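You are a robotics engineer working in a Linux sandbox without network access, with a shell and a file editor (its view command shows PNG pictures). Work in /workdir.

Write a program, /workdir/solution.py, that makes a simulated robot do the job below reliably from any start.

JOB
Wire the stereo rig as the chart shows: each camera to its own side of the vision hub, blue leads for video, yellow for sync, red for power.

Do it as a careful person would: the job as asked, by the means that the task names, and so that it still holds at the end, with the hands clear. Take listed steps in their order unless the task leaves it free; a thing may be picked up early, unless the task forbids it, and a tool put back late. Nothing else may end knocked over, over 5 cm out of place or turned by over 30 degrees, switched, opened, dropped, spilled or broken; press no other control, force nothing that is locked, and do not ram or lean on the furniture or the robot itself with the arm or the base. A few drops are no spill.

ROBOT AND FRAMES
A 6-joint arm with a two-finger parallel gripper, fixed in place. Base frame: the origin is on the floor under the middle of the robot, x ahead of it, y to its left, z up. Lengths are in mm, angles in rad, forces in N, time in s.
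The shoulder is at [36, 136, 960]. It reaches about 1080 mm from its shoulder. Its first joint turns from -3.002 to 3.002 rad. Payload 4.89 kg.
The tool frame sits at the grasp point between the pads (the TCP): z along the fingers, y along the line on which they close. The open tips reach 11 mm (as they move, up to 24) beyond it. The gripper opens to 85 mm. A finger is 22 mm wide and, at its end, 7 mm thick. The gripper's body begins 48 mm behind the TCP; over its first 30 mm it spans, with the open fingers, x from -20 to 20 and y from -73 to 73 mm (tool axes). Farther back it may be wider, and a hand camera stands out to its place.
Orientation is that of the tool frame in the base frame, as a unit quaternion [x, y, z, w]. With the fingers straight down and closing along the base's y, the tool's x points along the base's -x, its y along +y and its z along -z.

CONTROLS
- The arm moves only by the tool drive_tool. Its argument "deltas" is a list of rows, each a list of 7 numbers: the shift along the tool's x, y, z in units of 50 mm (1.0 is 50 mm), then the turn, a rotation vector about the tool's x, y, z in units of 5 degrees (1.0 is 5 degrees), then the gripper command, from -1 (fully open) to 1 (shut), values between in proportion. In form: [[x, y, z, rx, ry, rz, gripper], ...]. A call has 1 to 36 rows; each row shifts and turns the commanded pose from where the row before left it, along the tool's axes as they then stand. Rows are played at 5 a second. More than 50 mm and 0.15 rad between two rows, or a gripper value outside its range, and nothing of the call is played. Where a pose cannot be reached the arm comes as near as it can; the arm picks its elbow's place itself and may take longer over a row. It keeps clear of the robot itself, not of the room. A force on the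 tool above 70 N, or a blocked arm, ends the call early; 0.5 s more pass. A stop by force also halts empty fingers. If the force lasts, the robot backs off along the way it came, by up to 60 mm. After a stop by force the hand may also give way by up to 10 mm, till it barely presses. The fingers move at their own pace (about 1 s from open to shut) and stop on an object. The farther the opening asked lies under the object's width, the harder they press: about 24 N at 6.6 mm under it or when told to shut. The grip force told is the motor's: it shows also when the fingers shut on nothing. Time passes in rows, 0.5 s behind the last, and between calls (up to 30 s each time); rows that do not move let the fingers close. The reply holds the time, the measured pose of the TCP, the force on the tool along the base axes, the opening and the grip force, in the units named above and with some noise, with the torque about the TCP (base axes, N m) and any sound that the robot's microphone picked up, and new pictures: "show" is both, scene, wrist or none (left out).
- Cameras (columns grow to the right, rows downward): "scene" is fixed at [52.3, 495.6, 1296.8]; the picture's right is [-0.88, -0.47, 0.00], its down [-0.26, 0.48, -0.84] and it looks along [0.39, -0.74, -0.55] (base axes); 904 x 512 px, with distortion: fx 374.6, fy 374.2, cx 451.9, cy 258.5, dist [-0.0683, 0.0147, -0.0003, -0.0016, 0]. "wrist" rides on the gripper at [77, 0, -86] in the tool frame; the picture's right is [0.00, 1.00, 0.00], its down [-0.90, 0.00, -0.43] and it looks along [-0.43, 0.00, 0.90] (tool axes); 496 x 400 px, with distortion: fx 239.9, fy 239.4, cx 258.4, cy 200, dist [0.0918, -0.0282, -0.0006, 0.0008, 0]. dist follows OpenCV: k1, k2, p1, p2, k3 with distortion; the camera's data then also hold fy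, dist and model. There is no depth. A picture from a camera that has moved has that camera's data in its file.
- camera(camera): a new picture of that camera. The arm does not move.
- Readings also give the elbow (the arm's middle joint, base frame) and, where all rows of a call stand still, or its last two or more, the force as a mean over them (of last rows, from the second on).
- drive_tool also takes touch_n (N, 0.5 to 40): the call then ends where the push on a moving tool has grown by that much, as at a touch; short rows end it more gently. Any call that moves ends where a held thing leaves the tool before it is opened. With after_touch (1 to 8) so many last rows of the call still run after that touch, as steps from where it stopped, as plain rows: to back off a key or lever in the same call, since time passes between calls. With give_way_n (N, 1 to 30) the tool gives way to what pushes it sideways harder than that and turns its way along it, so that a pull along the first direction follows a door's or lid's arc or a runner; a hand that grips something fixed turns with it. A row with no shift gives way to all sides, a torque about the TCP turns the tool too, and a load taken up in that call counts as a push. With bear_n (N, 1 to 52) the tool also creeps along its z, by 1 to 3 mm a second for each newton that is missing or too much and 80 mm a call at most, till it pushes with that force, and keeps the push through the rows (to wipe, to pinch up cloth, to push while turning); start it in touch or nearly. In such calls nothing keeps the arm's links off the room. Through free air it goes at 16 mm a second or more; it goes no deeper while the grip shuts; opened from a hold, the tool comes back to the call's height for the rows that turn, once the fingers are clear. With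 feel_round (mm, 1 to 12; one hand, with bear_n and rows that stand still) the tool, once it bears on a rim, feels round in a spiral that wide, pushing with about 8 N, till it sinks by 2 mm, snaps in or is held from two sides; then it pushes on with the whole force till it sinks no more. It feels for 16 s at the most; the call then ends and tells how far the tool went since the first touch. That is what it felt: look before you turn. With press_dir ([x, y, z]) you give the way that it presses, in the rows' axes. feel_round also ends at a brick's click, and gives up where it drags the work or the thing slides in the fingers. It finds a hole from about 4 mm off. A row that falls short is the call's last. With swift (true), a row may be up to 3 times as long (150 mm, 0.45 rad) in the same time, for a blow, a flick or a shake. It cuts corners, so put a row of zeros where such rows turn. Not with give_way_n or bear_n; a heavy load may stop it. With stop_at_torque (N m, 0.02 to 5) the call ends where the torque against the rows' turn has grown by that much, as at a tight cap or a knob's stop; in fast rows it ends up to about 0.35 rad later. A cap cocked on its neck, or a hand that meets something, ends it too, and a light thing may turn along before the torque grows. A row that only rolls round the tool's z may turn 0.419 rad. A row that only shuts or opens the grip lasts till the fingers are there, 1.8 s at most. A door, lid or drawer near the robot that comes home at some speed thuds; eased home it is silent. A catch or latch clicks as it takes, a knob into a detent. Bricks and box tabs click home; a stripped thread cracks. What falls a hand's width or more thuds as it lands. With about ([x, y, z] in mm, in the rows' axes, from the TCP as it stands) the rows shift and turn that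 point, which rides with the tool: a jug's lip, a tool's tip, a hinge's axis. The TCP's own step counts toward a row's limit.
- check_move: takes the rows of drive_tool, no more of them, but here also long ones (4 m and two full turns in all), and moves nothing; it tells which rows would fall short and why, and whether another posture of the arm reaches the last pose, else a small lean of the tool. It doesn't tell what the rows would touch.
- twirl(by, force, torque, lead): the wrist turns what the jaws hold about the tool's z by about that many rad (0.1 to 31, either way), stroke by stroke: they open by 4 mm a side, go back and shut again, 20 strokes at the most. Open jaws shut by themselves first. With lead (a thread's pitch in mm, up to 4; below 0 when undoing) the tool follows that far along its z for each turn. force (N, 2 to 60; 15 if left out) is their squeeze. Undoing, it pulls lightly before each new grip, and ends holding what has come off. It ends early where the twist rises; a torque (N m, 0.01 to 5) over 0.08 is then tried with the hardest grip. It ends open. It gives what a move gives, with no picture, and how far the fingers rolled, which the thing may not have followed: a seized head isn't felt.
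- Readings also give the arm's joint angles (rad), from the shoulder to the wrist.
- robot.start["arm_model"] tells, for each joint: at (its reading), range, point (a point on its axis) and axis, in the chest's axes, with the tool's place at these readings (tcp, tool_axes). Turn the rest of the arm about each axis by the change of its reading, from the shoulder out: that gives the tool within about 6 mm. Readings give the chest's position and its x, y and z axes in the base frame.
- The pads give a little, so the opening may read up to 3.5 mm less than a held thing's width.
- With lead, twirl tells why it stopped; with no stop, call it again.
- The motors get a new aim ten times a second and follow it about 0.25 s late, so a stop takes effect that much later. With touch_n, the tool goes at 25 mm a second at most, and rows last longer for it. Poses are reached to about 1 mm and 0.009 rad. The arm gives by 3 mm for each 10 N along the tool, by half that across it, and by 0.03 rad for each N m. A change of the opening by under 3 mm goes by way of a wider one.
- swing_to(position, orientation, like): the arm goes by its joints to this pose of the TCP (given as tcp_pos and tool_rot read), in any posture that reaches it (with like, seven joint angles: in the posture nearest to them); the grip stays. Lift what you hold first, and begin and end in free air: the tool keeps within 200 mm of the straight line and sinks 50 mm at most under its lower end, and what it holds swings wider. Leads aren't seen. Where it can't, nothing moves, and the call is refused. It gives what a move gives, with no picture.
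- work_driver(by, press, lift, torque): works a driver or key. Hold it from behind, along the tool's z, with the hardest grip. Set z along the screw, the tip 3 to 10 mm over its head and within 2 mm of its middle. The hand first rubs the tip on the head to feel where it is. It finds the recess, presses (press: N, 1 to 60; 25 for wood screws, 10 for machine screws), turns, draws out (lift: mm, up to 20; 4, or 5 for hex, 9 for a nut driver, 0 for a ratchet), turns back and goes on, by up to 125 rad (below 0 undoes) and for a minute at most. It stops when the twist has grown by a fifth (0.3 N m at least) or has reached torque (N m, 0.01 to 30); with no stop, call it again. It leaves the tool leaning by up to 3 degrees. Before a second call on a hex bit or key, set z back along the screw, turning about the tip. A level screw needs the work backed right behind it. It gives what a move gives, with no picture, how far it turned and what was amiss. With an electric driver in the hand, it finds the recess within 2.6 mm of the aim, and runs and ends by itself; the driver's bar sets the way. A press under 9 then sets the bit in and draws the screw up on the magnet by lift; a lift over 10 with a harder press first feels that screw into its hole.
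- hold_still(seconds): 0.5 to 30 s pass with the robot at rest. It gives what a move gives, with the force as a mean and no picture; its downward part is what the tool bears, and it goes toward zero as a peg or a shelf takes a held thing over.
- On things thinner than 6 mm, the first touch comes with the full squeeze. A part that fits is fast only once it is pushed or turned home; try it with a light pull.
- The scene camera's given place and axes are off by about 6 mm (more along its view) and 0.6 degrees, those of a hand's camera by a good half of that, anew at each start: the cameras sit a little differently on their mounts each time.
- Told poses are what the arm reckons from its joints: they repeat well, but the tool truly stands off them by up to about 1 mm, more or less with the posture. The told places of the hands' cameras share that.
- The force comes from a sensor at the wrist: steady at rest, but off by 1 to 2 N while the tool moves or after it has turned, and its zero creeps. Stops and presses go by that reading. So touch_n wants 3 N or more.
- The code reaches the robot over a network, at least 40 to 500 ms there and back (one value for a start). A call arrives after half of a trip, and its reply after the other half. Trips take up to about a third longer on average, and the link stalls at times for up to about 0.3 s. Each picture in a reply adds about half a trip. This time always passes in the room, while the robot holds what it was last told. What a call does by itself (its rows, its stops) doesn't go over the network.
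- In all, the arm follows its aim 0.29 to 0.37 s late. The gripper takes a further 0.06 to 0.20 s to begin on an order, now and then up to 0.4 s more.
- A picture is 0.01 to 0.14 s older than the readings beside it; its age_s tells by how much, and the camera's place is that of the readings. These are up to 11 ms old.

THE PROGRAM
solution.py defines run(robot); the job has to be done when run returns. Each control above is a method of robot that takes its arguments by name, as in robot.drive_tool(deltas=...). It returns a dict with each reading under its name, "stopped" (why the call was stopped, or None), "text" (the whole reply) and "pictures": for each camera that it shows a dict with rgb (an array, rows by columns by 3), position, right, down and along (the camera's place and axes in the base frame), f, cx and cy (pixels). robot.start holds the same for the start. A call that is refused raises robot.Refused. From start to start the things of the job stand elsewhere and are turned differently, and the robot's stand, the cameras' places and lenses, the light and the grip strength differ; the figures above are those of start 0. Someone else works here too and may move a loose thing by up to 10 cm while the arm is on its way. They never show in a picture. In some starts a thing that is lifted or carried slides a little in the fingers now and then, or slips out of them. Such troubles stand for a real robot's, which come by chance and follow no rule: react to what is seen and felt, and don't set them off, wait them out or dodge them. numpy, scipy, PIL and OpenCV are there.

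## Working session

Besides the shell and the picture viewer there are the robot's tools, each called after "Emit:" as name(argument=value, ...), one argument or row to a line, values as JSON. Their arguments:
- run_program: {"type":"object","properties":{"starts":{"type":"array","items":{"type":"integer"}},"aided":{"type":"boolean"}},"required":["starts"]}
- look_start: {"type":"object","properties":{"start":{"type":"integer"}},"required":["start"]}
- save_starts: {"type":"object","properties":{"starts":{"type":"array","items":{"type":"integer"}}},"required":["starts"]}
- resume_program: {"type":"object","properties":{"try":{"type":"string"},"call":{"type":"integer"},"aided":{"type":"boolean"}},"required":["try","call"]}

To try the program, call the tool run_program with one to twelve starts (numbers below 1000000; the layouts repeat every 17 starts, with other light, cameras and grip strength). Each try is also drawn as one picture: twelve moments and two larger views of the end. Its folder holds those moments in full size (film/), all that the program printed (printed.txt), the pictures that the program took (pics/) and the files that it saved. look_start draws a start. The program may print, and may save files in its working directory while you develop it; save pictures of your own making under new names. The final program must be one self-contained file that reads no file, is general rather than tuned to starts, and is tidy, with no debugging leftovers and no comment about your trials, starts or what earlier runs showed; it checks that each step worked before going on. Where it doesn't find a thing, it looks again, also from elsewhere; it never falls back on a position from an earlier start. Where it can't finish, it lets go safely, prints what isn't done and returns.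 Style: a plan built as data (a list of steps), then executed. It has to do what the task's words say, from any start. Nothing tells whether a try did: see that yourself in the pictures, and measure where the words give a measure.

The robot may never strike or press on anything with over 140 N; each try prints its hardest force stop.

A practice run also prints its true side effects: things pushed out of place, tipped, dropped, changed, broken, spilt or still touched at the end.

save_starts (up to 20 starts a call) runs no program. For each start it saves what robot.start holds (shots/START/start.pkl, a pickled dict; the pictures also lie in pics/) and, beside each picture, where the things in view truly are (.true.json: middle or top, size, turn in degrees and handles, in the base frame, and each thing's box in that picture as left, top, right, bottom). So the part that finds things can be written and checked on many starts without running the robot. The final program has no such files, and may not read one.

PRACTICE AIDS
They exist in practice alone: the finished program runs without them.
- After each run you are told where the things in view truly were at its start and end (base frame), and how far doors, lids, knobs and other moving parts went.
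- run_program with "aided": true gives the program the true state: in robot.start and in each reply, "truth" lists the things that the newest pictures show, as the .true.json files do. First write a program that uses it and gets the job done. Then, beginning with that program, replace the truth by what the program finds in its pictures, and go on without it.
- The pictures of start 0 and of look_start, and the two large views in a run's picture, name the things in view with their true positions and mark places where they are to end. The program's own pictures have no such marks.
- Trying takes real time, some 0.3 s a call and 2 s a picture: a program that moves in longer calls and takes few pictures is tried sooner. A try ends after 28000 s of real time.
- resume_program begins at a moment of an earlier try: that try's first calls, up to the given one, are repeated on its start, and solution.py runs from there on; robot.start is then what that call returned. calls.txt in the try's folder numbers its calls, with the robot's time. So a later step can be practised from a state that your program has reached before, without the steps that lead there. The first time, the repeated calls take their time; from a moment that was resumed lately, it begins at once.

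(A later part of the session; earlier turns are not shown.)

```bash
cd /workdir && cat src/a_head.py src/e_arm.py
```

```text
"""Wire the stereo rig: six leads, twelve plugs, each pushed in till it clicks.

Lengths are in mm, angles in rad, places in the base frame unless said otherwise.
"""
from collections import Counter, defaultdict
from dataclasses import dataclass

import cv2
import numpy as np
from scipy import ndimage, sparse
from scipy.optimize import least_squares
from scipy.sparse.csgraph import dijkstra
from scipy.spatial.transform import Rotation

# ---------------------------------------------------------------- the parts

COLOURS = ("blue", "yellow", "red")
SIDES = ("left", "right")
LINKS = [(side, colour) for side in SIDES for colour in COLOURS]
BENCH_HEIGHT = 740.0            # nominal; measured before anything is gripped
SOCKET_HEIGHT = 40.8            # above the bench
SQUARE = 14.0                   # half the side of a socket's coloured square
BODY, BOOT, RADIUS = 26.8, 11.2, 7.5
PIN = {"blue": 13.0, "yellow": 14.0, "red": 10.0}
WIDTH = {"blue": 16.0, "yellow": 15.0, "red": 15.0}
CABLE = 310.0                   # from boot to boot, along the cable

# Each box: half width, depth, height, and its sockets as (side, colour, offset to the left).
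BOXES = {
    "hub": (116.0, 75.0, 76.0, [("left", "blue", 90), ("left", "yellow", 55), ("left", "red", 20),
                                ("right", "red", -20), ("right", "yellow", -55), ("right", "blue", -90)]),
    "left camera": (56.0, 60.0, 76.0, [("left", "red", 35), ("left", "yellow", 0), ("left", "blue", -35)]),
    "right camera": (56.0, 60.0, 76.0, [("right", "blue", 35), ("right", "yellow", 0), ("right", "red", -35)]),
}
CAMERA_OFFSET = {"left camera": 235.0, "right camera": -235.0}    # roughly, from the hub's middle
UP, FLAT = np.array([0.0, 0.0, 1.0]), np.array([1.0, 1.0, 0.0])


class Trouble(Exception):
    """A step did not work out."""


# ---------------------------------------------------------------- geometry

def heading(yaw):
    return np.array([np.cos(yaw), np.sin(yaw), 0.0])


def bearing(vector):
    return float(np.arctan2(vector[1], vector[0]))


def wrap(angle):
    return (angle + np.pi) % (2 * np.pi) - np.pi


def turn(vector):
    return Rotation.from_rotvec(vector).as_matrix()


def frame(yaw, pitch=0.0, roll=0.0):
    """Axes whose x points along yaw, raised by pitch."""
    return Rotation.from_euler("ZYX", [yaw, -pitch, roll]).as_matrix()


def tool_axes(yaw, tilt=0.0, roll=0.0):
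    """Fingers down and tilted towards yaw, with the hand camera behind them."""
    return frame(yaw, 0.0, roll) @ frame(0.0, tilt) @ np.diag([-1.0, 1.0, -1.0])


def length(vector):
    return np.linalg.norm(vector, axis=-1)


# ---------------------------------------------------------------- the arm

CLICKS = {"snap", "click"}          # what a plug sounds like as it goes home; it comes out with a "pop"


class Arm:
    """Moves the tool along poses in the base frame and takes the hand camera's pictures."""
    OPEN = 85.0

    def __init__(self, robot):
        self.robot = robot
        self.reading = robot.start
        self.aim = self.pose                     # the pose last commanded
        self.gap = self.OPEN                     # the opening last commanded
        self.heard = set()                       # the words for the sounds picked up
        self.mount = np.zeros(6)                 # how the hand camera sits, against what is told
        eye = View(robot.start["pictures"]["wrist"])
        self.eye = (eye.position - self.aim[0]) @ self.aim[1], self.aim[1].T @ eye.axes
        model = robot.start["arm_model"]
        points, axes = np.array(model["point"]), np.array(model["axis"])
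        self.pivot = np.array(robot.start["chest position"]) + points[0]
        self.span = length(points[3] - points[1] - axes[1] * ((points[3] - points[1]) @ axes[1]))
        self.span += length(points[4] - points[3])
        self.sideways = (points[5] - points[0]) @ axes[1]
        self.wrist = abs((points[6] - points[5]) @ axes[5])
        self.hand = (np.array(model["tcp"]) - points[5]) @ axes[6]

    @property
    def pose(self):
        return (np.array(self.reading["tcp_pos"], float),
                Rotation.from_quat(self.reading["tool_rot"]).as_matrix())

    @property
    def force(self):
        return np.array(self.reading["contact_force"], float)

    def reaches(self, position, axes, spare=12.0):
        """Whether the arm reaches this pose, elbow up and with the last joint inside its range."""
        centre = position - self.hand * axes[:, 2] - self.pivot
        radius = length(centre[:2])
        if radius < 290:
            return False
        hinge = heading(bearing(centre) - np.arcsin(self.sideways / radius) + np.pi / 2)
        link = np.cross(axes[:, 2], hinge)
        link /= length(link)
        stretch = length(centre - self.wrist * link - self.sideways * hinge)
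        return stretch < self.span - spare and -axes[:, 0] @ link > np.cos(2.85)

    def drive(self, rows, **options):
        """Play rows of (shift in mm, turn in rad) in the tool's axes. Gives why it stopped, or None."""
        grip = float(np.clip(1 - 2 * self.gap / self.OPEN, -1, 1))
        deltas = [[*map(float, row[:3] / 50), *map(float, np.degrees(row[3:]) / 5), grip] for row in rows]
        try:
            self.reading = self.robot.drive_tool(deltas=deltas, **options)
        except self.robot.Refused as refusal:
            raise Trouble(f"a move was refused ({refusal})") from refusal
        self.heard |= {sound for sound in CLICKS | {"pop"} if sound in str(self.reading.get("heard"))}
        position, axes = self.aim
        for row in rows:
            position, axes = position + axes @ row[:3], axes @ turn(row[3:])
        fell_short = "out of reach" in self.reading["text"] or length(self.pose[0] - position) > 15
        stopped = self.reading["stopped"] or ("out of reach" if fell_short else None)
        self.aim = self.pose if stopped or "bear_n" in options else (position, axes)
        return stopped

    def move(self, *poses, speed=220.0, rest=0, **options):
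        """Go through the poses on straight lines, then stand for so many rows. Gives why it stopped."""
        rows = []
        position, axes = self.aim
        for goal, goal_axes in poses:
            twist = Rotation.from_matrix(axes.T @ goal_axes).as_rotvec()
            count = int(max(length(goal - position) / (speed / 5), length(twist) / 0.145)) + 1
            rows += [np.r_[(goal - position) @ axes @ turn(twist * i / count), twist] / count for i in range(count)]
            position, axes = goal, goal_axes
        rows += [np.zeros(6)] * rest
        while len(rows) > 36:
            stopped = self.drive(rows[:30], **{key: value for key, value in options.items() if key != "show"})
            if stopped:
                return stopped
            rows = rows[30:]
        return self.drive(rows, **options)

    def travel(self, *poses, **options):
        """A move through free air, which has to arrive."""
        stopped = self.move(*poses, **options)
        (position, axes), (aimed, aimed_axes) = self.pose, self.aim
        twist = Rotation.from_matrix(aimed_axes.T @ axes).as_rotvec()
        if stopped or length(position - aimed) > 6 or length(twist) > 0.06:
            self.aim = position, axes
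            raise Trouble(f"the arm did not arrive ({stopped})")
        trust = 0.3 if length(position - aimed) < 1.5 and length(twist) < 0.015 else 0.9
        self.aim = aimed + trust * (position - aimed), aimed_axes @ turn(trust * twist)

    def shift(self, vector, **options):
        return self.move((self.aim[0] + vector, self.aim[1]), **options)

    def grip(self, gap):
        """Set the opening and give the one that was reached."""
        self.gap = gap
        self.drive([np.zeros(6)])
        return self.reading["finger_gap"]

    def route(self, position, axes, height):
        """Poses that lead to a pose by way of at least this height, turning the way the wrist can."""
        start, start_axes = self.aim
        lifted = np.r_[start[:2], max(start[2], height)]
        above = np.r_[position[:2], max(position[2], height)]
        poses = [(lifted, start_axes)] if lifted[2] > start[2] + 1 else []
        ahead = bearing((lifted + above) / 2 - self.pivot) - 0.17
        first, last = (wrap(bearing(a[:, 1]) - np.pi / 2 - ahead) for a in (start_axes, axes))
        if abs(last - first) > 2.0:
            poses.append(((lifted + above) / 2, tool_axes(ahead + (first + last) / 2, 0.2)))
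        if above[2] > position[2] + 1:
            poses.append((above, axes))
        return poses + [(position, axes)]

    def look(self, *poses, rest=1, **options):
        """Travel through the poses and take a picture with the hand camera."""
        self.travel(*poses, rest=rest, show="wrist", **options)
        return self.view()

    def view(self):
        """The hand camera's picture in the last reply, with the fingers masked."""
        view = View(self.reading["pictures"]["wrist"], self.mount)
        position, axes = self.pose
        view.hide([position + part @ axes.T for part in gripper_parts(self.reading["finger_gap"])], 1)
        view.hidden[int(0.91 * view.size[1]):] = 1
        return view

    def aimed_at(self, target, axes, distance, below=0.0):
        """The pose that shows the target at this distance, this angle below the picture's middle."""
        sight = self.eye[1] @ [0, np.sin(below), np.cos(below)]
        return target - axes @ (self.eye[0] + distance * sight), axes
```

```bash
cd /workdir && cat src/f_plan.py
```

```text
# ---------------------------------------------------------------- where to take hold

TILTS = np.radians([12, 19, 26])
SKIM = 1.1                      # finger tips over the bench
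NECK = BODY + 13.5              # the pads' middle, behind the plug's front, when they pinch the boot
LEAN = np.radians(26)           # the most that the hand can be rolled and still pinch a boot on the bench
SHIFT_COST = 1.8                # of a move that only rearranges a lead; a plain plugging costs nothing


@dataclass
class Grasp:
    position: np.ndarray
    axes: np.ndarray
    gap: float
    crowding: float = 0.0           # the cost of what else the fingers may touch

    def backed_off(self, distance):
        return self.position - distance * self.axes[:, 2], self.axes


@dataclass
class Move:
    """One handling of a lead: a plug goes into a socket, or the lead is drawn aside by a shift."""
    cost: float
    lead: Lead
    spot: np.ndarray
    grasp: Grasp
    plug: Plug = None               # None where the bare cable is pinched
    socket: Socket = None
    shift: np.ndarray = None


def holding(plug, tilt, grip, gap):
    """The grasp with the pads' middle so far behind the plug's front, as deep as the bench allows."""
    axes = tool_axes(plug.yaw, tilt + plug.pitch)
    tip = plug.behind(grip) + UP * (SKIM - RADIUS + 11 * abs(np.sin(tilt + plug.pitch)))
    return Grasp(tip - finger_tip(WIDTH[plug.colour]) * axes[:, 2], axes, gap)


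def pinching(plug, roll, facing=0.0):
    """The grasp of a plug by its boot, with the hand rolled about the plug's axis."""
    axes = tool_axes(plug.yaw + facing, 0.0, roll)
    return Grasp(plug.behind(NECK) - (finger_tip(8.0) - 2.9 - 0.6 * abs(roll)) * axes[:, 2], axes, 12.0)


def placing(held, goal):
    """The tool's pose that has the held plug at the goal."""
    axes = goal.axes @ held.axes.T
    return goal.front - axes @ held.front, axes


def towed(middles, yaws, anchors, leash):
    """Middles and yaws of plugs after their cables, of this length, were drawn to the anchors."""
    lines = (middles - anchors) * FLAT
    drawn = np.maximum(0, length(lines) - leash)
    swing = wrap(np.arctan2(lines[:, 1], lines[:, 0]) - yaws)
    return middles - lines * (drawn / length(lines))[:, None], yaws + swing * (1 - np.exp(-drawn / 25))


def trailing(course, plug, shifts):
    """Middles and yaws of a plug after the start of the course that leads to it went by each shift."""
    arcs = arc_lengths(course)
    middles, yaws = np.tile(plug.middle, (len(shifts), 1)), np.full(len(shifts), plug.yaw)
    if arcs[-1] < 50:
        return middles + shifts, yaws
    anchor = course[np.searchsorted(arcs, 35)]       # the stretch next to the fingers is stiff
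    leash = max(0.92 * (arcs[-1] - 35) + BOOT + BODY / 2, length((plug.middle - anchor) * FLAT))
    for part in np.linspace(0, 1, 13)[1:]:
        middles, yaws = towed(middles, yaws, anchor + part * shifts, leash)
    return middles, yaws


class Planner:
    """Chooses the next move for one survey of the bench.

    A lead that is begun is finished next, unless it would close its loop round another plug: a plug that is
    lifted from inside a loop winds that round the fingers. A plug with no room for the hand is drawn clear first.
    """

    def __init__(self, arm, survey, edge, shunned):
        self.arm, self.survey, self.rig, self.edge, self.shunned = arm, survey, survey.rig, edge, shunned

    # ---- grasps

    def fits(self, gap, *poses):
        """Whether the hand gets to all these poses without meeting a box or a seated plug."""
        points = hand_points(gap)
        return all(self.arm.reaches(position, axes) and self.rig.clearance(position + points @ axes.T).min() > 2.0
                   for position, axes in poses)

    def usable(self, grasp, shift=np.zeros(3)):
        """Whether the hand can come down to the grasp, make this shift and leave again."""
        way = [grasp.backed_off(distance) for distance in (0, 20, 45, 75)]
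        if shift.any():
            way += [(position + shift, axes) for position, axes in way]
            way += [(grasp.position + part * shift + 10 * UP, grasp.axes)
                    for part in np.linspace(0, 1, int(length(shift) / 15) + 2)[1:-1]]
        return self.fits(grasp.gap, *way)

    def plug_grasp(self, plug, socket):
        """The least crowded grasp of the plug's body that also serves at the socket, or None."""
        clutter = self.survey.clutter(plug.middle, 50, but=plug)
        local = {name: (points - plug.front) @ frame(plug.yaw) for name, points in clutter.items()}
        own = local[plug.colour]
        local[plug.colour] = own[np.abs(own[:, 1]) > np.where(own[:, 0] < -BODY - 3, 7.0, 10.5)]
        local["plugs"] = local["plugs"] * [1, 0.88, 1]          # they stand higher and get a wider berth
        x, y, _ = np.vstack(list(local.values())).T
        grasps = []
        for tilt in TILTS:
            for spare, grip in ((12, 17), (7, 17), (7, 20), (7, 15)):
                grasp = holding(plug, tilt, grip, WIDTH[plug.colour] + spare)
                in_the_way = (np.abs(x + grip) < 12) & (np.abs(y) < grasp.gap / 2 + 8.5)
                grasp.crowding = 0.4 * max(in_the_way.sum() - 1, 0)
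                if grasp.crowding < 3:
                    grasps.append(grasp)
        home = socket.seated_plug().moved([5, 0, 0, 0, 0, 0])
        return next((grasp for grasp in sorted(grasps, key=lambda grasp: grasp.crowding) if self.usable(grasp)
                     and self.arm.reaches(*placing(plug.seen_from(grasp.position, grasp.axes), home))), None)

    def boot_grasps(self, plug, rolls=(0.0, LEAN / 2, -LEAN / 2, LEAN, -LEAN), facings=(0.0, np.pi)):
        """Pinches of the plug's boot, best first. Upright fingers stay above the cables on the bench."""
        clutter = self.survey.clutter(plug.behind(NECK), 40, but=plug)
        for grasp in (pinching(plug, roll, facing) for roll in rolls for facing in facings):
            for name, points in clutter.items():
                x, y, _ = ((points - plug.behind(NECK)) @ frame(plug.yaw)).T
                under_hand = -np.sign(y) * (grasp.axes[:, 2] @ plug.axes[:, 1])
                in_the_way = (np.abs(x) < 13) & (np.abs(y) < 15 + 12 * under_hand)
                in_the_way &= (np.abs(y) > 8) | (name != plug.colour)
                grasp.crowding += np.sum(in_the_way * (0.5 if name == "plugs" else 0.03 + 0.2 * (under_hand > 0.1)))
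            if grasp.crowding < 3:
                yield grasp

    def cable_grasps(self, colour, near):
        """Pinches of the cable that passes this point, best first."""
        clutter = self.survey.clutter(near, 44)
        cable = clutter[colour][length(clutter[colour] - near) < 13]
        if len(cable) < 12:
            return
        point = cable.mean(axis=0)
        direction = bearing(np.linalg.svd(cable - point, full_matrices=False)[2][0])
        crowding = 0.0
        for name, points in clutter.items():
            x, y, _ = np.abs((points - point) @ frame(direction)).T
            crowding += np.sum((x < 14) & (y < 19) & ((y > 9) | (name != colour))) * (1.0 if name == "plugs" else 0.2)
        yaws = sorted(direction + np.radians([0, 180, 15, -15, 195, 165]),
                      key=lambda angle: abs(np.sin(angle - direction)) - 0.1 * np.cos(angle - bearing(point)))
        for tilt in np.radians([0, 12, -12, 22]) if crowding < 9 else ():
            for yaw in yaws:
                axes = tool_axes(yaw, tilt)
                tip = np.r_[point[:2], self.rig.level + 0.3 + 11 * abs(np.sin(tilt))]
                yield Grasp(tip - finger_tip(10.0) * axes[:, 2], axes, 18.0, crowding)

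    def pinch(self, colour, spot, plug, shift=np.zeros(3)):
        """The best usable pinch of this plug's boot or, with no plug, of the cable at this spot; or None."""
        grasps = self.boot_grasps(plug) if plug else self.cable_grasps(colour, spot)
        return next((grasp for grasp in grasps if self.usable(grasp, shift)), None)

    # ---- judging places and moves

    def margin(self, points):
        """How far points lie inside the part of the bench that is worked on."""
        local = self.rig.local(points)
        return np.minimum(local[..., 0] - self.edge, 570 - np.abs(local[..., 1]))

    def roominess(self, lead, middles, yaws):
        """How easy a plug of this lead would be to grip at each pose, up to 20; above zero it should work."""
        plug = Plug(lead.colour, np.array([BODY / 2, 0, 0]), np.eye(3))
        grasp = holding(plug, TILTS[0], 17, 24.0)
        frames = Rotation.from_euler("z", yaws[:, None]).as_matrix()

        def placed(points):
            return middles[:, None] + np.einsum("nij,kj->nki", frames, np.array(points, float))

        hand = grasp.position + hand_points(grasp.gap, (0.5,)) @ grasp.axes.T
        hand = hand[hand[:, 2] < 90]
        hand = hand[np.unique(np.round(hand / 12), axis=0, return_index=True)[1]]
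        pads = placed([(x, y, 0) for x in (-12, -2, 8) for y in (-16, -6, 6, 16)] + [(20, 0, 0), (-25, 0, 0)])
        wrists = placed([grasp.position - self.arm.hand * grasp.axes[:, 2]])[:, 0] - self.arm.pivot
        margins = [
            0.7 * (self.rig.clearance(placed(np.vstack([hand, [30, 0, 0]]))).min(axis=1) - 8),
            self.survey.free_around(lead)[self.survey.cell_of(pads)].min(axis=1) - 7,
            self.margin(middles) - 25,
            self.arm.span + self.arm.wrist - 10 - length(wrists),
            100 * (2.6 - np.abs(wrap(yaws - np.arctan2(wrists[:, 1], wrists[:, 0]) + 0.17))),
            *(length(middles - spot) - 10 for spot in self.shunned[lead.colour][-3:]),
            *(np.maximum(self.rig.outside_loop(link, middles) - 15, -25 if self.rig.linked(link) else 12)
              for link in LINKS if link != lead.link)]
        return np.minimum(np.min(margins, axis=0), 20)

    def enclosure(self, link, lead, spot):
        """How badly this spot of a lead lies within the loop of a link; less so if its sockets are within too."""
        if link == lead.link or self.rig.outside_loop(link, spot) > 12:
            return 0.0
        nested = link[0] == lead.side and COLOURS.index(lead.colour) < COLOURS.index(link[1])
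        return 0.5 if nested else 1.0

    def awkwardness(self, lead, spot):
        """The cost of taking hold here: inside a finished loop, or where it has gone wrong before."""
        trapped = max(self.rig.linked(link) * self.enclosure(link, lead, spot) for link in LINKS)
        beside = any(self.rig.linked(link) and abs(self.rig.outside_loop(link, spot)) < 28 for link in LINKS)
        return 6.0 * trapped + 0.8 * beside + 2.0 * sum(length(spot - other) < 18 for other in self.shunned[lead.colour])

    def socket_for(self, lead, plug):
        """The end nearer the hub's middle goes into the hub, the other into the camera."""
        hub, camera = self.rig.pair(lead.link)
        mate = lead.mate(plug)
        if mate.socket:
            return camera if mate.socket is hub else hub
        return camera if (plug.middle - mate.middle) @ (camera.mouth - hub.mouth) > 0 else hub

    def aftermath(self, lead, plug, middles, yaws):
        """The cost of plugging this end in while its mate lies loose at each of these poses.

        A cable that is pushed towards the mate may tumble it; one that draws it along may leave it without room.
        """
        socket = self.socket_for(lead, plug)
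        anchor = socket.seated_plug().behind(105)
        bunching = np.maximum(0, 220 - length((middles - anchor) * FLAT)) / (15 if lead.colour == "blue" else 30)
        room = self.roominess(lead, *towed(middles, yaws, anchor, 0.87 * CABLE))
        return bunching + np.clip((5 - room) / 12, 0, 3) + 1.2 * (socket.box is not self.rig.hub)

    def overlaid(self, lead, spot):
        """How much other loose leads weigh on the cable, most where it is near this spot."""
        load = 0.0
        for other in self.survey.leads:
            if other.colour == lead.colour:
                continue
            labels, count = ndimage.label(length(lead.course[:, None] - other.course).min(axis=1) < 2.0)
            for crossing in (lead.course[labels == label] for label in range(1, count + 1)):
                cells = self.survey.cell_of(crossing)
                if (self.survey.best[other.colour][cells] - self.survey.best[lead.colour][cells]).mean() > 0.1:
                    load += 1.2 - length(crossing - spot).min() / CABLE
        return load

    def drawbacks(self, move):
        """What speaks for doing other things before this move."""
        lead, rig = move.lead, self.rig

        def by_boxes(plug):
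            x, y, _ = rig.local(plug.middle)
            return x > -75 and abs(y) < 320

        # what lies near the boxes goes first, before other plugs stand out above it
        local = rig.local(lead.course)
        distance = -np.average(local[:, 0], weights=np.where(np.abs(local[:, 1]) < 280, 1.0, 0.1))
        total = distance / 100 - 2.5 * any(map(by_boxes, lead.loose)) + self.overlaid(lead, move.spot)
        others = [(other, plug) for other in self.survey.leads if other is not lead for plug in other.loose]
        enclosed = sum(self.enclosure(lead.link, other, plug.middle) if self.plugging(other, plug) else 2.0
                       for other, plug in others if self.enclosure(lead.link, other, plug.middle))
        if len(lead.loose) == 1:
            total += 6.0 * enclosed - 3.0
        elif move.socket:
            total += 1.5 * enclosed
        if move.socket:
            total += 3.0 * any(by_boxes(plug) and abs(rig.local(plug.middle)[1] - rig.local(move.socket.mouth)[1]) < 75
                               for _, plug in others)
        return total

    # ---- moves

    def plugging(self, lead, plug):
        """The move that takes this plug to its socket, or None."""
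        socket, mate = self.socket_for(lead, plug), lead.mate(plug)
        grasp = self.plug_grasp(plug, socket) if plug in self.survey.plugs else None
        if grasp is None:
            return None
        cost = grasp.crowding + self.awkwardness(lead, plug.middle)
        if not mate.socket:
            cost += self.aftermath(lead, plug, mate.middle[None], np.array([mate.yaw]))[0]
        return Move(cost, lead, plug.middle, grasp, plug, socket)

    def shift_costs(self, lead, index, shifts):
        """What it costs to move this point of the course by each shift, with the plugging that is to follow."""
        rig, spot = self.rig, lead.course[index]
        allowed = self.margin(spot + shifts) > 30
        for link in filter(rig.linked, LINKS):          # the fingers keep to their side of a finished loop
            apart = rig.outside_loop(link, spot + np.linspace(0, 1, 16)[:, None, None] * shifts)
            apart *= np.sign(apart[0])
            allowed &= apart.min(axis=0) > np.minimum(apart[0], 25) - 5
        poses, cramp, slack = {}, {}, 0.0
        for plug, course in zip(lead.ends, (lead.course[index::-1], lead.course[index:])):
            leash = arc_lengths(course)[-1]
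            if plug.socket:
                span, spans = length(spot - plug.tail), length(spot + shifts - plug.tail)
                allowed &= spans < max(0.85 * leash, span)
                slack += np.maximum(0, min(span, 0.8 * leash) - spans)
                continue
            middles, yaws = poses[plug] = trailing(course, plug, shifts)
            if leash < 110 and plug in self.survey.plugs:       # so short a cable pushes the plug along
                allowed &= self.margin(plug.middle + shifts) > min(self.margin(plug.middle), 20) - 1
            slack += np.maximum(0, length(spot - plug.middle) - length(spot + shifts - middles))
            unseen = 0 if plug in self.survey.plugs else np.maximum(0, 60 - length(middles - plug.middle))
            cramp[plug] = (np.maximum(0, 12 + 0.05 * leash - self.roominess(lead, middles, yaws)) + unseen) / 10
        outlook = np.min([cramp[plug] + sum(self.aftermath(lead, plug, *poses[mate]) for mate in poses if mate is not plug)
                          for plug in poses], axis=0)
        effort = 0.005 * length(shifts) + 0.025 * slack + self.overlaid(lead, spot) * (0.3 + length(shifts) / 90)
        return np.where(allowed, SHIFT_COST + self.awkwardness(lead, spot) + effort + outlook, np.inf)

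    def shifting(self, lead):
        """The pinch and shift that should best leave a blocked plug in the clear, or None."""
        shifts = np.array([distance * heading(self.rig.hub.yaw + angle) for angle in np.radians(np.arange(0, 360, 22.5))
                           for distance in (30, 45, 65, 90, 120, 155, 200, 250)])
        arcs = arc_lengths(lead.course)
        first, last = (90 if plug.socket else 22 for plug in lead.ends)
        holds = [(index, plug) for index, plug in zip((0, len(arcs) - 1), lead.ends) if plug in self.survey.plugs]
        holds += [(index, None) for index in np.searchsorted(arcs, np.arange(first, arcs[-1] - last, 14))]
        moves = []
        for index, held in holds:
            spot = lead.course[index]
            grasp = self.pinch(lead.colour, spot, held) if self.rig.local(spot)[0] > self.edge + 12 else None
            if grasp:
                moves += [Move(cost + grasp.crowding, lead, spot, grasp, held, shift=shift)
                          for cost, shift in zip(self.shift_costs(lead, index, shifts), shifts) if cost < np.inf]
        moves.sort(key=lambda move: move.cost)
        return next((move for move in moves[:200] if self.usable(move.grasp, move.shift)), None)

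    def best_move(self, lead, shifts_so_far):
        """The move that brings this lead on best, with a cost that compares with other leads', or None."""
        moves = [move for move in (self.plugging(lead, plug) for plug in lead.loose) if move]
        best = min(moves, key=lambda move: move.cost + self.drawbacks(move), default=None)
        if best is None or best.cost > SHIFT_COST:
            other = self.shifting(lead)
            if other:
                other.cost += 0.5 * shifts_so_far
                best = other if best is None or other.cost < best.cost else best
        if best:
            best.cost += self.drawbacks(best)
        return best

    def resting_places(self, lead, plug):
        """Clear poses on the bench to put a held plug down at, within reach of its cable, best first."""
        mate = lead.mate(plug)
        middles = self.rig.place([(x, y, RADIUS) for x in range(-220, -70, 10) for y in range(-460, 461, 10)])
        lines = middles - mate.behind(150 if mate.socket else BODY)
        yaws = np.arctan2(lines[:, 1], lines[:, 0])
        spans = length(middles - mate.tail) / CABLE
        merit = self.roominess(lead, middles, yaws) - 0.06 * length(middles - plug.middle)
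        merit -= 300 * np.maximum(0, spans - 0.88) + 60 * np.maximum(0, 0.7 - spans) + 4 * np.abs(wrap(yaws - plug.yaw))
        return [Plug(plug.colour, middles[index] + heading(yaws[index]) * BODY / 2, frame(yaws[index]))
                for index in np.argsort(-merit)[:40]]

    def rolling(self, lead, plug, sense):
        """A pinch of the boot, the poses that lay the plug on its next face, and the sense in which they do so."""
        lift = 50 if self.overlaid(lead, plug.middle) else 90
        for lean in (sense * LEAN, -sense * LEAN):
            grasp = next(filter(self.usable, self.boot_grasps(plug, [lean], [0.0])), None)
            for place in self.resting_places(lead, plug) if grasp else ():
                held = plug.seen_from(grasp.position, grasp.axes)
                poses = [placing(held, place.moved([0, 0, height, -rolled * lean, 0, 0])) for rolled, height in
                         ((1, lift), (3.1, 0.7 * lift), (2.8, 10), (2.8, 4), (2.2, 3), (1.6, 2), (1, 1.5))]
                if self.fits(grasp.gap, *poses):
                    return grasp, poses, np.sign(lean)
        raise Trouble("the plug lies on its side, with no room to roll it over")
```

```bash
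cd /workdir && cat src/g_work.py
```

```text
# ---------------------------------------------------------------- the work

CARRYING = 150.0                # mm a second, with a plug in the fingers


class Wirer:
    """The steps of the job. Each checks its own result and raises Trouble if that is wrong."""
    # (box, yaw, tilt, angle below the picture's middle, distance): varied, so the camera's mounting shows too
    SOCKET_LOOKS = ((1, 0, 15, 22, 175), (1, -40, 25, 8, 220), (0, -40, 15, 15, 230), (0, 0, 0, 24, 190),
                    (0, 0, 55, 0, 175), (0, 40, 15, 15, 230), (2, 40, 25, 8, 220), (2, 0, 15, 22, 175))
    # the camera's place in the rig's frame, and the tool's tilt
    STATIONS = (((-225, 225, 340), 7), ((-225, -225, 340), 7))
    MORE_STATIONS = (((-235, 400, 330), 12), ((-235, 0, 280), 10), ((-235, -400, 330), 12))

    def __init__(self, robot):
        self.robot = robot
        self.arm = Arm(robot)
        self.rig = None
        self.edge = None                # the bench's near edge, in the rig's frame
        self.views = []                 # of the bench since anything on it was last moved
        self.planner = None
        self.moves = {}                 # the best move for each link that is still open
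        self.achieved = set()           # the steps that are done, apart from the links
        self.shunned = {colour: [] for colour in COLOURS}       # spots where taking hold went wrong
        self.shifts = Counter()         # made so far, for each link
        self.rolls = defaultdict(list)  # the senses in which the video plug for a socket was rolled
        self.narrow = set()             # sockets whose video plug felt as if it lay on its side
        self.offsets = [0.0]            # how far to the left of the measured sockets the plugs went home

    @property
    def safe_height(self):
        return (self.rig.level if self.rig else BENCH_HEIGHT) + 122

    def look_from(self, pose, **options):
        return self.arm.look(*self.arm.route(*pose, self.safe_height), **options)

    # ---- finding things

    def find_rig(self):
        height = BENCH_HEIGHT + SOCKET_HEIGHT
        guess, score = match_hub(View(self.robot.start["pictures"]["scene"]), height)
        ahead = bearing(self.arm.pose[0])
        guesses = [guess] * (score > 0.4) + [Box("hub", 800 * heading(ahead + angle) + height * UP, ahead + angle)
                                             for angle in (0.0, -0.6, -1.2, 0.6, 1.2)]
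        for _ in range(12):
            if not guesses:
                break
            guess = guesses.pop(0)
            pose = self.arm.aimed_at(guess.origin, tool_axes(guess.yaw, np.radians(30)), 330)
            view = self.look_from(pose, rest=2)
            hub, score = match_hub(view, height)
            if score < 0.55:
                continue
            cameras = [match_box(view, name, height, hub.at(offset), 100,
                                 lambda _: hub.yaw + np.radians(np.arange(-30, 31, 2)))
                       for name, offset in CAMERA_OFFSET.items()]
            if all(score > 0.6 for _, score in cameras):
                self.rig, self.views = Rig([hub] + [box for box, _ in cameras]), [view]
                return
            guesses.insert(0, Box("hub", hub.origin - 25 * heading(hub.yaw), hub.yaw))
        raise Trouble("the hub and the two cameras were not found")

    def measure_sockets(self):
        arm, rig, sightings = self.arm, self.rig, []

        def take_in(view):
            seen = [(socket, square_pixel(view, socket)) for socket in rig.sockets]
            seen = [entry for entry in seen if entry[1] is not None]
            if seen:
                sightings.append((view, [socket for socket, _ in seen], np.array([pixel for _, pixel in seen])))
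            if not sightings:
                return np.inf
            arm.mount, misfit = adjust_rig(rig.boxes, sightings)
            return misfit

        error = take_in(self.views.pop())
        for farther in (0, 30):
            for index, yaw, tilt, below, distance in self.SOCKET_LOOKS[::-1 if farther else 1]:
                box = rig.boxes[index]
                axes = tool_axes(box.yaw + np.radians(yaw), np.radians(tilt))
                pose = arm.aimed_at(box.origin, axes, distance + farther, np.radians(below))
                if arm.reaches(*pose):
                    error = take_in(arm.look(pose, rest=2))
            looks = [sum(any(socket.box is box for socket in seen) for _, seen, _ in sightings) for box in rig.boxes]
            if error < 0.4 and min(looks) >= 2 and len(sightings) >= 7:
                return
        raise Trouble("the sockets could not be measured")

    def photograph(self, stations):
        """Add pictures of the bench, beginning with the nearer end."""
        self.arm.gap = self.arm.OPEN
        on_left = self.rig.local(self.arm.aim[0])[1] > 0
        for place, tilt in stations[::1 if on_left else -1]:
            for nearer in range(0, 200, 20):
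                axes = tool_axes(self.rig.hub.yaw, np.radians(tilt + nearer / 10))
                position = self.rig.place(np.array(place) - [nearer, 0, 0]) - axes @ self.arm.eye[0]
                if self.arm.reaches(position, axes):
                    self.views.append(self.rig.mask(self.look_from((position, axes))))
                    break
        self.take_stock()

    def take_stock(self):
        """Work out from the pictures so far what lies where, and which lead serves which side."""
        if self.edge is None:
            self.edge = bench_edge(self.rig, self.views)
        survey = Survey(self.rig, self.views)
        for lead in survey.leads:
            lead.side = next((plug.socket.side for plug in lead.ends if plug.socket), None)
        claims = [(sign * self.rig.local(lead.course)[:, 1].mean(), lead, side)
                  for lead in survey.leads for sign, side in zip((1, -1), SIDES)]
        free = [link for link in LINKS if not any(socket.filled for socket in self.rig.pair(link))]
        for _, lead, side in sorted(claims, key=lambda claim: -claim[0]):
            if lead.side is None and (side, lead.colour) in free:
                lead.side = side
                free.remove(lead.link)
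        self.planner = Planner(self.arm, survey, self.edge, self.shunned)

    def next_link(self, links):
        """Which of these (side, colour) links to work on now. Looks from more places if a plug is missing."""
        def all_found():
            survey = self.planner.survey
            return set(links) <= {lead.link for lead in survey.leads if set(lead.loose) <= set(survey.plugs)}

        if "pop" in self.arm.heard:
            self.check_sockets()
        if not self.views:
            self.photograph(self.STATIONS)
        if not all_found() and len(self.views) < 5:
            self.photograph(self.MORE_STATIONS)
        moves = [self.planner.best_move(lead, self.shifts[lead.link])
                 for lead in self.planner.survey.leads if lead.link in links]
        self.moves = {move.lead.link: move for move in moves if move}
        if not self.moves:
            self.check_sockets()
            raise Trouble("no lead was found that could be taken hold of")
        return min(self.moves, key=lambda link: self.moves[link].cost)

    def close_look(self, grasp):
        """A picture along the way the fingers will go, which is added to the survey."""
        position, axes = grasp.backed_off(95)
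        spots = [position - ahead * axes[:, 0] for ahead in (77, 55, 30, 0)]
        position = next((spot for spot in spots if self.arm.reaches(spot, axes, 4.0)), spots[-1])
        self.arm.gap = grasp.gap
        view = self.rig.mask(self.look_from((position, axes), rest=2))
        self.views.append(view)
        self.take_stock()
        return view

    def find_again(self, plug, view):
        """The plug as this newest picture shows it."""
        found = min((other for other in self.planner.survey.plugs if other.colour == plug.colour),
                    key=lambda other: length(other.middle - plug.middle), default=plug)
        fitted, off = fit_plug(found, [view], [3, 3, 0, 0, 0, 0.1])
        if off > 0.2 or length(fitted.middle - plug.middle) > 20:
            self.views = []
            raise Trouble("the plug is no longer where it was seen")
        found.front, found.axes = fitted.front, fitted.axes
        return found

    # ---- handling

    def take(self, grasp, narrowest, widest):
        """Come down to the grasp and shut the fingers, which have to stop between these openings."""
        self.views = []
        self.arm.move(grasp.backed_off(0), speed=18.0, touch_n=5.0)
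        if (grasp.position - self.arm.pose[0]) @ grasp.axes[:, 2] > 2.2:
            raise Trouble("a finger came down on something")
        if not narrowest < self.arm.grip(0.0) < widest:
            raise Trouble("the fingers did not close on the right thing")

    def let_go(self):
        """Open a little and draw the fingers out, up to a safe height."""
        arm = self.arm
        if arm.gap == 0:
            arm.grip(max(arm.reading["finger_gap"] + 7.5, 16.0))
        position, axes = arm.aim = arm.pose
        if position[2] > self.safe_height - 2:
            return
        out = position - 25 * axes[:, 2]
        for limit in (9.0, 9.0, 12.0, 15.0, 18.0):
            if not arm.move((out, axes), (np.r_[out[:2], max(out[2], self.safe_height)], axes), touch_n=limit):
                return
            # give way to the cable that holds the fingers, or else towards the robot
            slack = 15 * heading(bearing(arm.force + 2 * heading(bearing(arm.pivot - position))))
            if self.rig.clearance(arm.pose[0] + slack + hand_points(arm.gap) @ axes.T).min() < 2:
                slack = self.rig.hub.axes @ [-6, 14 * np.sign(slack @ self.rig.hub.axes[:, 1]), 0]
            out = arm.pose[0] + slack
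        raise Trouble("the hand is caught in a lead")

    def put_down(self, held, lead, plug):
        """Lay what the fingers still hold on a clear spot, or where the cable ends the way there."""
        arm = self.arm
        if arm.reading["finger_gap"] < 2.0:
            return
        poses = [placing(held, place) for place in self.planner.resting_places(lead, plug)]
        position, axes = next((pose for pose in poses if self.planner.fits(24.0, pose)), placing(held, plug))
        arm.move(*arm.route(position + 16 * UP, axes, position[2] + 60), speed=100.0, touch_n=15.0)
        arm.shift((position[2] - arm.aim[0][2]) * UP, speed=15.0, touch_n=4.0)

    def pick(self, plug, socket, above):
        """Grip the plug by its body. Gives its pose in the tool frame."""
        arm = self.arm
        grasp = self.planner.plug_grasp(plug, socket)
        if grasp is None:
            raise Trouble("seen from close by, the plug is not clear")
        held = plug.seen_from(grasp.position, grasp.axes)
        self.views, arm.gap = [], grasp.gap
        views = [above, self.rig.mask(arm.look(grasp.backed_off(95), grasp.backed_off(22), rest=2))]
        fitted, off = fit_plug(plug, views, [3, 3, 3, 0, 0.1, 0.1])
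        if fitted.middle[2] < plug.middle[2] + 2.5 and abs(fitted.pitch + 0.02) < 0.08:     # it lies on the bench alone
            fitted, off = fit_plug(plug, views, [3, 3, 0, 0, 0, 0.1])
        if off > 0.15 or length((fitted.middle - plug.middle)[:2]) > 6:
            raise Trouble("the plug is no longer where it was seen")
        self.take(Grasp(*placing(held, Plug(plug.colour, fitted.front, frame(fitted.yaw, fitted.pitch))), grasp.gap),
                  2 * RADIUS - 1.5, WIDTH[plug.colour] + 1.6)
        held.front = fitted.seen_from(*arm.pose).front * [1, 0, 1]
        return held

    def offering(self, held, socket, distance):
        """The tool's pose that has the held plug in line with the socket, its front so far from the panel."""
        return placing(held, socket.seated_plug().moved([-distance, np.median(self.offsets[-5:]), 0, 0, 0, 0]))

    def standoff(self, held, socket):
        """How far the held plug's front is from the panel."""
        return (socket.mouth - held.carried_by(*self.arm.pose).front) @ socket.box.axes[:, 0]

    def enter(self, held, socket):
        """Bring the pin into the socket, feeling round for the hole if it lands on the rim."""
        arm, pin = self.arm, PIN[held.colour]
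        arm.travel(self.offering(held, socket, pin + 4.0), touch_n=20.0)
        arm.move(self.offering(held, socket, pin - 6.0), speed=9.0, touch_n=6.0)
        if self.standoff(held, socket) > pin - 3.2:
            arm.drive([np.zeros(6)] * 3, bear_n=12.0, feel_round=4.0, about=held.front.tolist(),
                      press_dir=held.axes[:, 0].tolist())
        if self.standoff(held, socket) > pin - 3.2:
            raise Trouble(f"the pin did not enter {socket}")

    def push_home(self, held, socket):
        """Push the plug in as far as it goes. Tells whether it has clicked."""
        arm, inward = self.arm, socket.box.axes[:, 0]
        unloaded = arm.force @ inward
        for beyond in (2.5, 4.0, 5.5, 7.0, 9.0, 11.0):
            lag = (arm.aim[0] - arm.pose[0]) @ inward
            arm.shift(inward * max(self.standoff(held, socket) + beyond - lag, 1.0), speed=12.0, touch_n=22.0)
            if unloaded - arm.force @ inward > (12.0 if arm.heard & CLICKS else 22.0):
                break
        return bool(arm.heard & CLICKS)

    def plug_in(self, move):
        arm, lead, socket = self.arm, move.lead, move.socket
        above = self.close_look(move.grasp)
        plug = self.find_again(move.plug, above)
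        in_doubt = len(self.rolls[socket]) % 5 == 4     # then it is tried as it lies, in case the look deceives
        if socket in self.narrow or (plug.colour == "blue" and lies_on_side(plug, above) and not in_doubt):
            self.roll_over(lead, plug, socket)
            return
        held = self.pick(plug, socket, above)
        width = arm.reading["finger_gap"]
        position, axes = self.offering(held, socket, 36.0)
        try:
            arm.travel(*arm.route(position, axes, position[2] + 26), speed=CARRYING)
            if arm.reading["finger_gap"] < width - 1.5:
                raise Trouble("the plug slipped out of the fingers")
            arm.heard -= CLICKS
            self.enter(held, socket)
            if not self.push_home(held, socket):
                raise Trouble(f"the plug did not click into {socket}")
        except Trouble:
            if self.standoff(held, socket) < 30:
                if plug.colour == "blue" and width < WIDTH["blue"] - 0.45:
                    self.narrow.add(socket)
                arm.shift(-40 * socket.box.axes[:, 0], touch_n=30.0)
            self.put_down(held, lead, plug)
            raise
        socket.filled = True
        self.offsets.append((held.carried_by(*arm.pose).front - socket.mouth) @ socket.box.axes[:, 1])

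    def roll_over(self, lead, plug, socket):
        """Lay a video plug on its next face. The cable is lifted, so that it doesn't twist the plug back."""
        arm, senses = self.arm, self.rolls[socket]
        grasp, poses, sense = self.planner.rolling(lead, plug, -senses[-1] if senses else 1)
        arm.gap = grasp.gap
        arm.travel(grasp.backed_off(95), grasp.backed_off(20))
        self.take(grasp, 6.0, 10.0)
        arm.travel(*arm.route(*poses[0], poses[0][0][2]), *poses[1:3], speed=100.0)
        arm.move(poses[3], speed=15.0, touch_n=4.0)
        arm.grip(11.0)
        arm.travel(*poses[4:], speed=30.0)
        senses.append(sense)
        self.narrow.discard(socket)

    def draw_aside(self, move):
        """Pinch the lead by a boot or by its cable and shift it, so that a plug comes clear."""
        arm = self.arm
        view = self.close_look(move.grasp)
        cable = self.planner.survey.clutter(move.spot, 26)[move.lead.colour]
        if not len(cable):
            self.views = []
            raise Trouble("the lead is no longer where it was seen")
        spot = cable[length(cable - move.spot).argmin()]
        grasp = self.planner.pinch(move.lead.colour, spot, move.plug and self.find_again(move.plug, view), move.shift)
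        if grasp is None:
            raise Trouble("seen from close by, the lead cannot be pinched there")
        self.shifts[move.lead.link] += 1
        arm.gap = grasp.gap
        arm.travel(*arm.route(*grasp.backed_off(85), 0.0), grasp.backed_off(20))
        self.take(grasp, *((3.0, 10.0) if move.plug else (1.0, 6.5 if grasp.crowding < 2 else 11.0)))
        position, axes = arm.aim
        hanging = self.rig.local(move.lead.course)[:, 0].min() < self.edge
        raised = position + (60 if hanging else 20) * UP
        arm.travel((raised, axes), (raised + move.shift, axes), speed=0.5 * CARRYING)
        arm.move((position + move.shift + (1 if move.plug else 4) * UP, axes), touch_n=4.0)
        arm.grip(grasp.gap)

    def connect(self, side, colour):
        """Make the next move towards having this lead in the hub and in its camera."""
        move = self.moves[side, colour]
        self.achieved -= {"inspect", "stand_clear"}
        try:
            (self.plug_in if move.socket else self.draw_aside)(move)
        except Trouble:
            self.shunned[colour].append(move.spot)
            raise
        finally:
            self.let_go()

    # ---- checking

    def plugs_in(self, box):
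        """For each socket of the box, the plug that is seen in it; those without one are looked at again."""
        sockets, found = [socket for socket in self.rig.sockets if socket.box is box], {}
        self.arm.gap = self.arm.OPEN
        for aside in (0, 45, -45):
            poses = [self.arm.aimed_at(box.at(aside), tool_axes(box.yaw, tilt), 195, 0.2) for tilt in (0.0, 0.15, 0.3)]
            view = self.look_from(next((pose for pose in poses if self.arm.reaches(*pose)), poses[-1]), rest=2)
            found.update((socket, plug_in_socket(view, socket)) for socket in sockets if not found.get(socket))
            if all(found[socket] or not socket.filled for socket in sockets):
                break
        return found

    def check_sockets(self):
        """See which sockets hold a plug, and push home any that stands out."""
        arm, self.views = self.arm, []
        arm.heard.clear()
        for box in sorted(self.rig.boxes, key=lambda box: length(box.origin - arm.aim[0])):
            for socket, plug in self.plugs_in(box).items():
                socket.filled &= plug is not None and length(plug.front - socket.mouth) < 3.0
                if plug and not socket.filled:
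                    self.press_in(plug, socket)

    def press_in(self, plug, socket):
        arm, grasp = self.arm, holding(plug, TILTS[0], 17, WIDTH[plug.colour] + 8)
        arm.gap = grasp.gap
        try:
            arm.travel(*arm.route(*grasp.backed_off(60), self.safe_height), grasp.backed_off(22))
            self.take(grasp, 2 * RADIUS - 1.5, WIDTH[plug.colour] + 1.6)
            self.push_home(plug.seen_from(*arm.pose), socket)
            socket.filled = True
        finally:
            self.let_go()

    def inspect(self):
        self.check_sockets()
        empty = [str(socket) for socket in self.rig.sockets if not socket.filled]
        if empty:
            raise Trouble("no plug is seen in " + " or ".join(empty))

    def stand_clear(self):
        self.let_go()
        if self.rig:
            self.arm.travel(*self.arm.route(self.rig.place([-250, 0, 250]), tool_axes(self.rig.hub.yaw),
                                            self.safe_height))

    def has_done(self, step):
        if step.link:
            return self.rig is not None and self.rig.linked(step.link)
        return step.action in self.achieved


# ---------------------------------------------------------------- the plan

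MOST_TURNS, MOST_SETBACKS_IN_A_ROW = 70, 9


@dataclass(frozen=True)
class Step:
    name: str
    action: str                     # a method of Wirer
    link: tuple = ()                # (side, colour), for the steps that connect a lead


def build_plan():
    return [Step("find the rig", "find_rig"),
            Step("measure the sockets", "measure_sockets"),
            *(Step(f"connect the {side} camera's {colour} lead", "connect", (side, colour)) for side, colour in LINKS),
            Step("check the plugs", "inspect"),
            Step("stand clear", "stand_clear")]


def execute(plan, wirer):
    """Work on the first step that isn't done till none is left. The leads' steps take turns, move by move."""
    setbacks = 0
    for _ in range(MOST_TURNS):
        waiting = [step for step in plan if not wirer.has_done(step)]
        if not waiting or setbacks >= MOST_SETBACKS_IN_A_ROW:
            return
        step = waiting[0]
        try:
            if step.link:
                choice = {other.link: other for other in waiting if other.link}
                step = choice[wirer.next_link(list(choice))]
            getattr(wirer, step.action)(*step.link)
            wirer.achieved.add(step.action)
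            setbacks = 0
        except Trouble as trouble:
            print(f"Setback ({step.name}): {trouble}.")
            setbacks += 1


def run(robot):
    plan, wirer = build_plan(), Wirer(robot)
    execute(plan, wirer)
    if not wirer.has_done(plan[-1]):
        execute(plan[-1:], wirer)
    undone = [step.name for step in plan if not wirer.has_done(step)]
    print("Not done: " + "; ".join(undone) + "." if undone else "All six leads are plugged in.")
```

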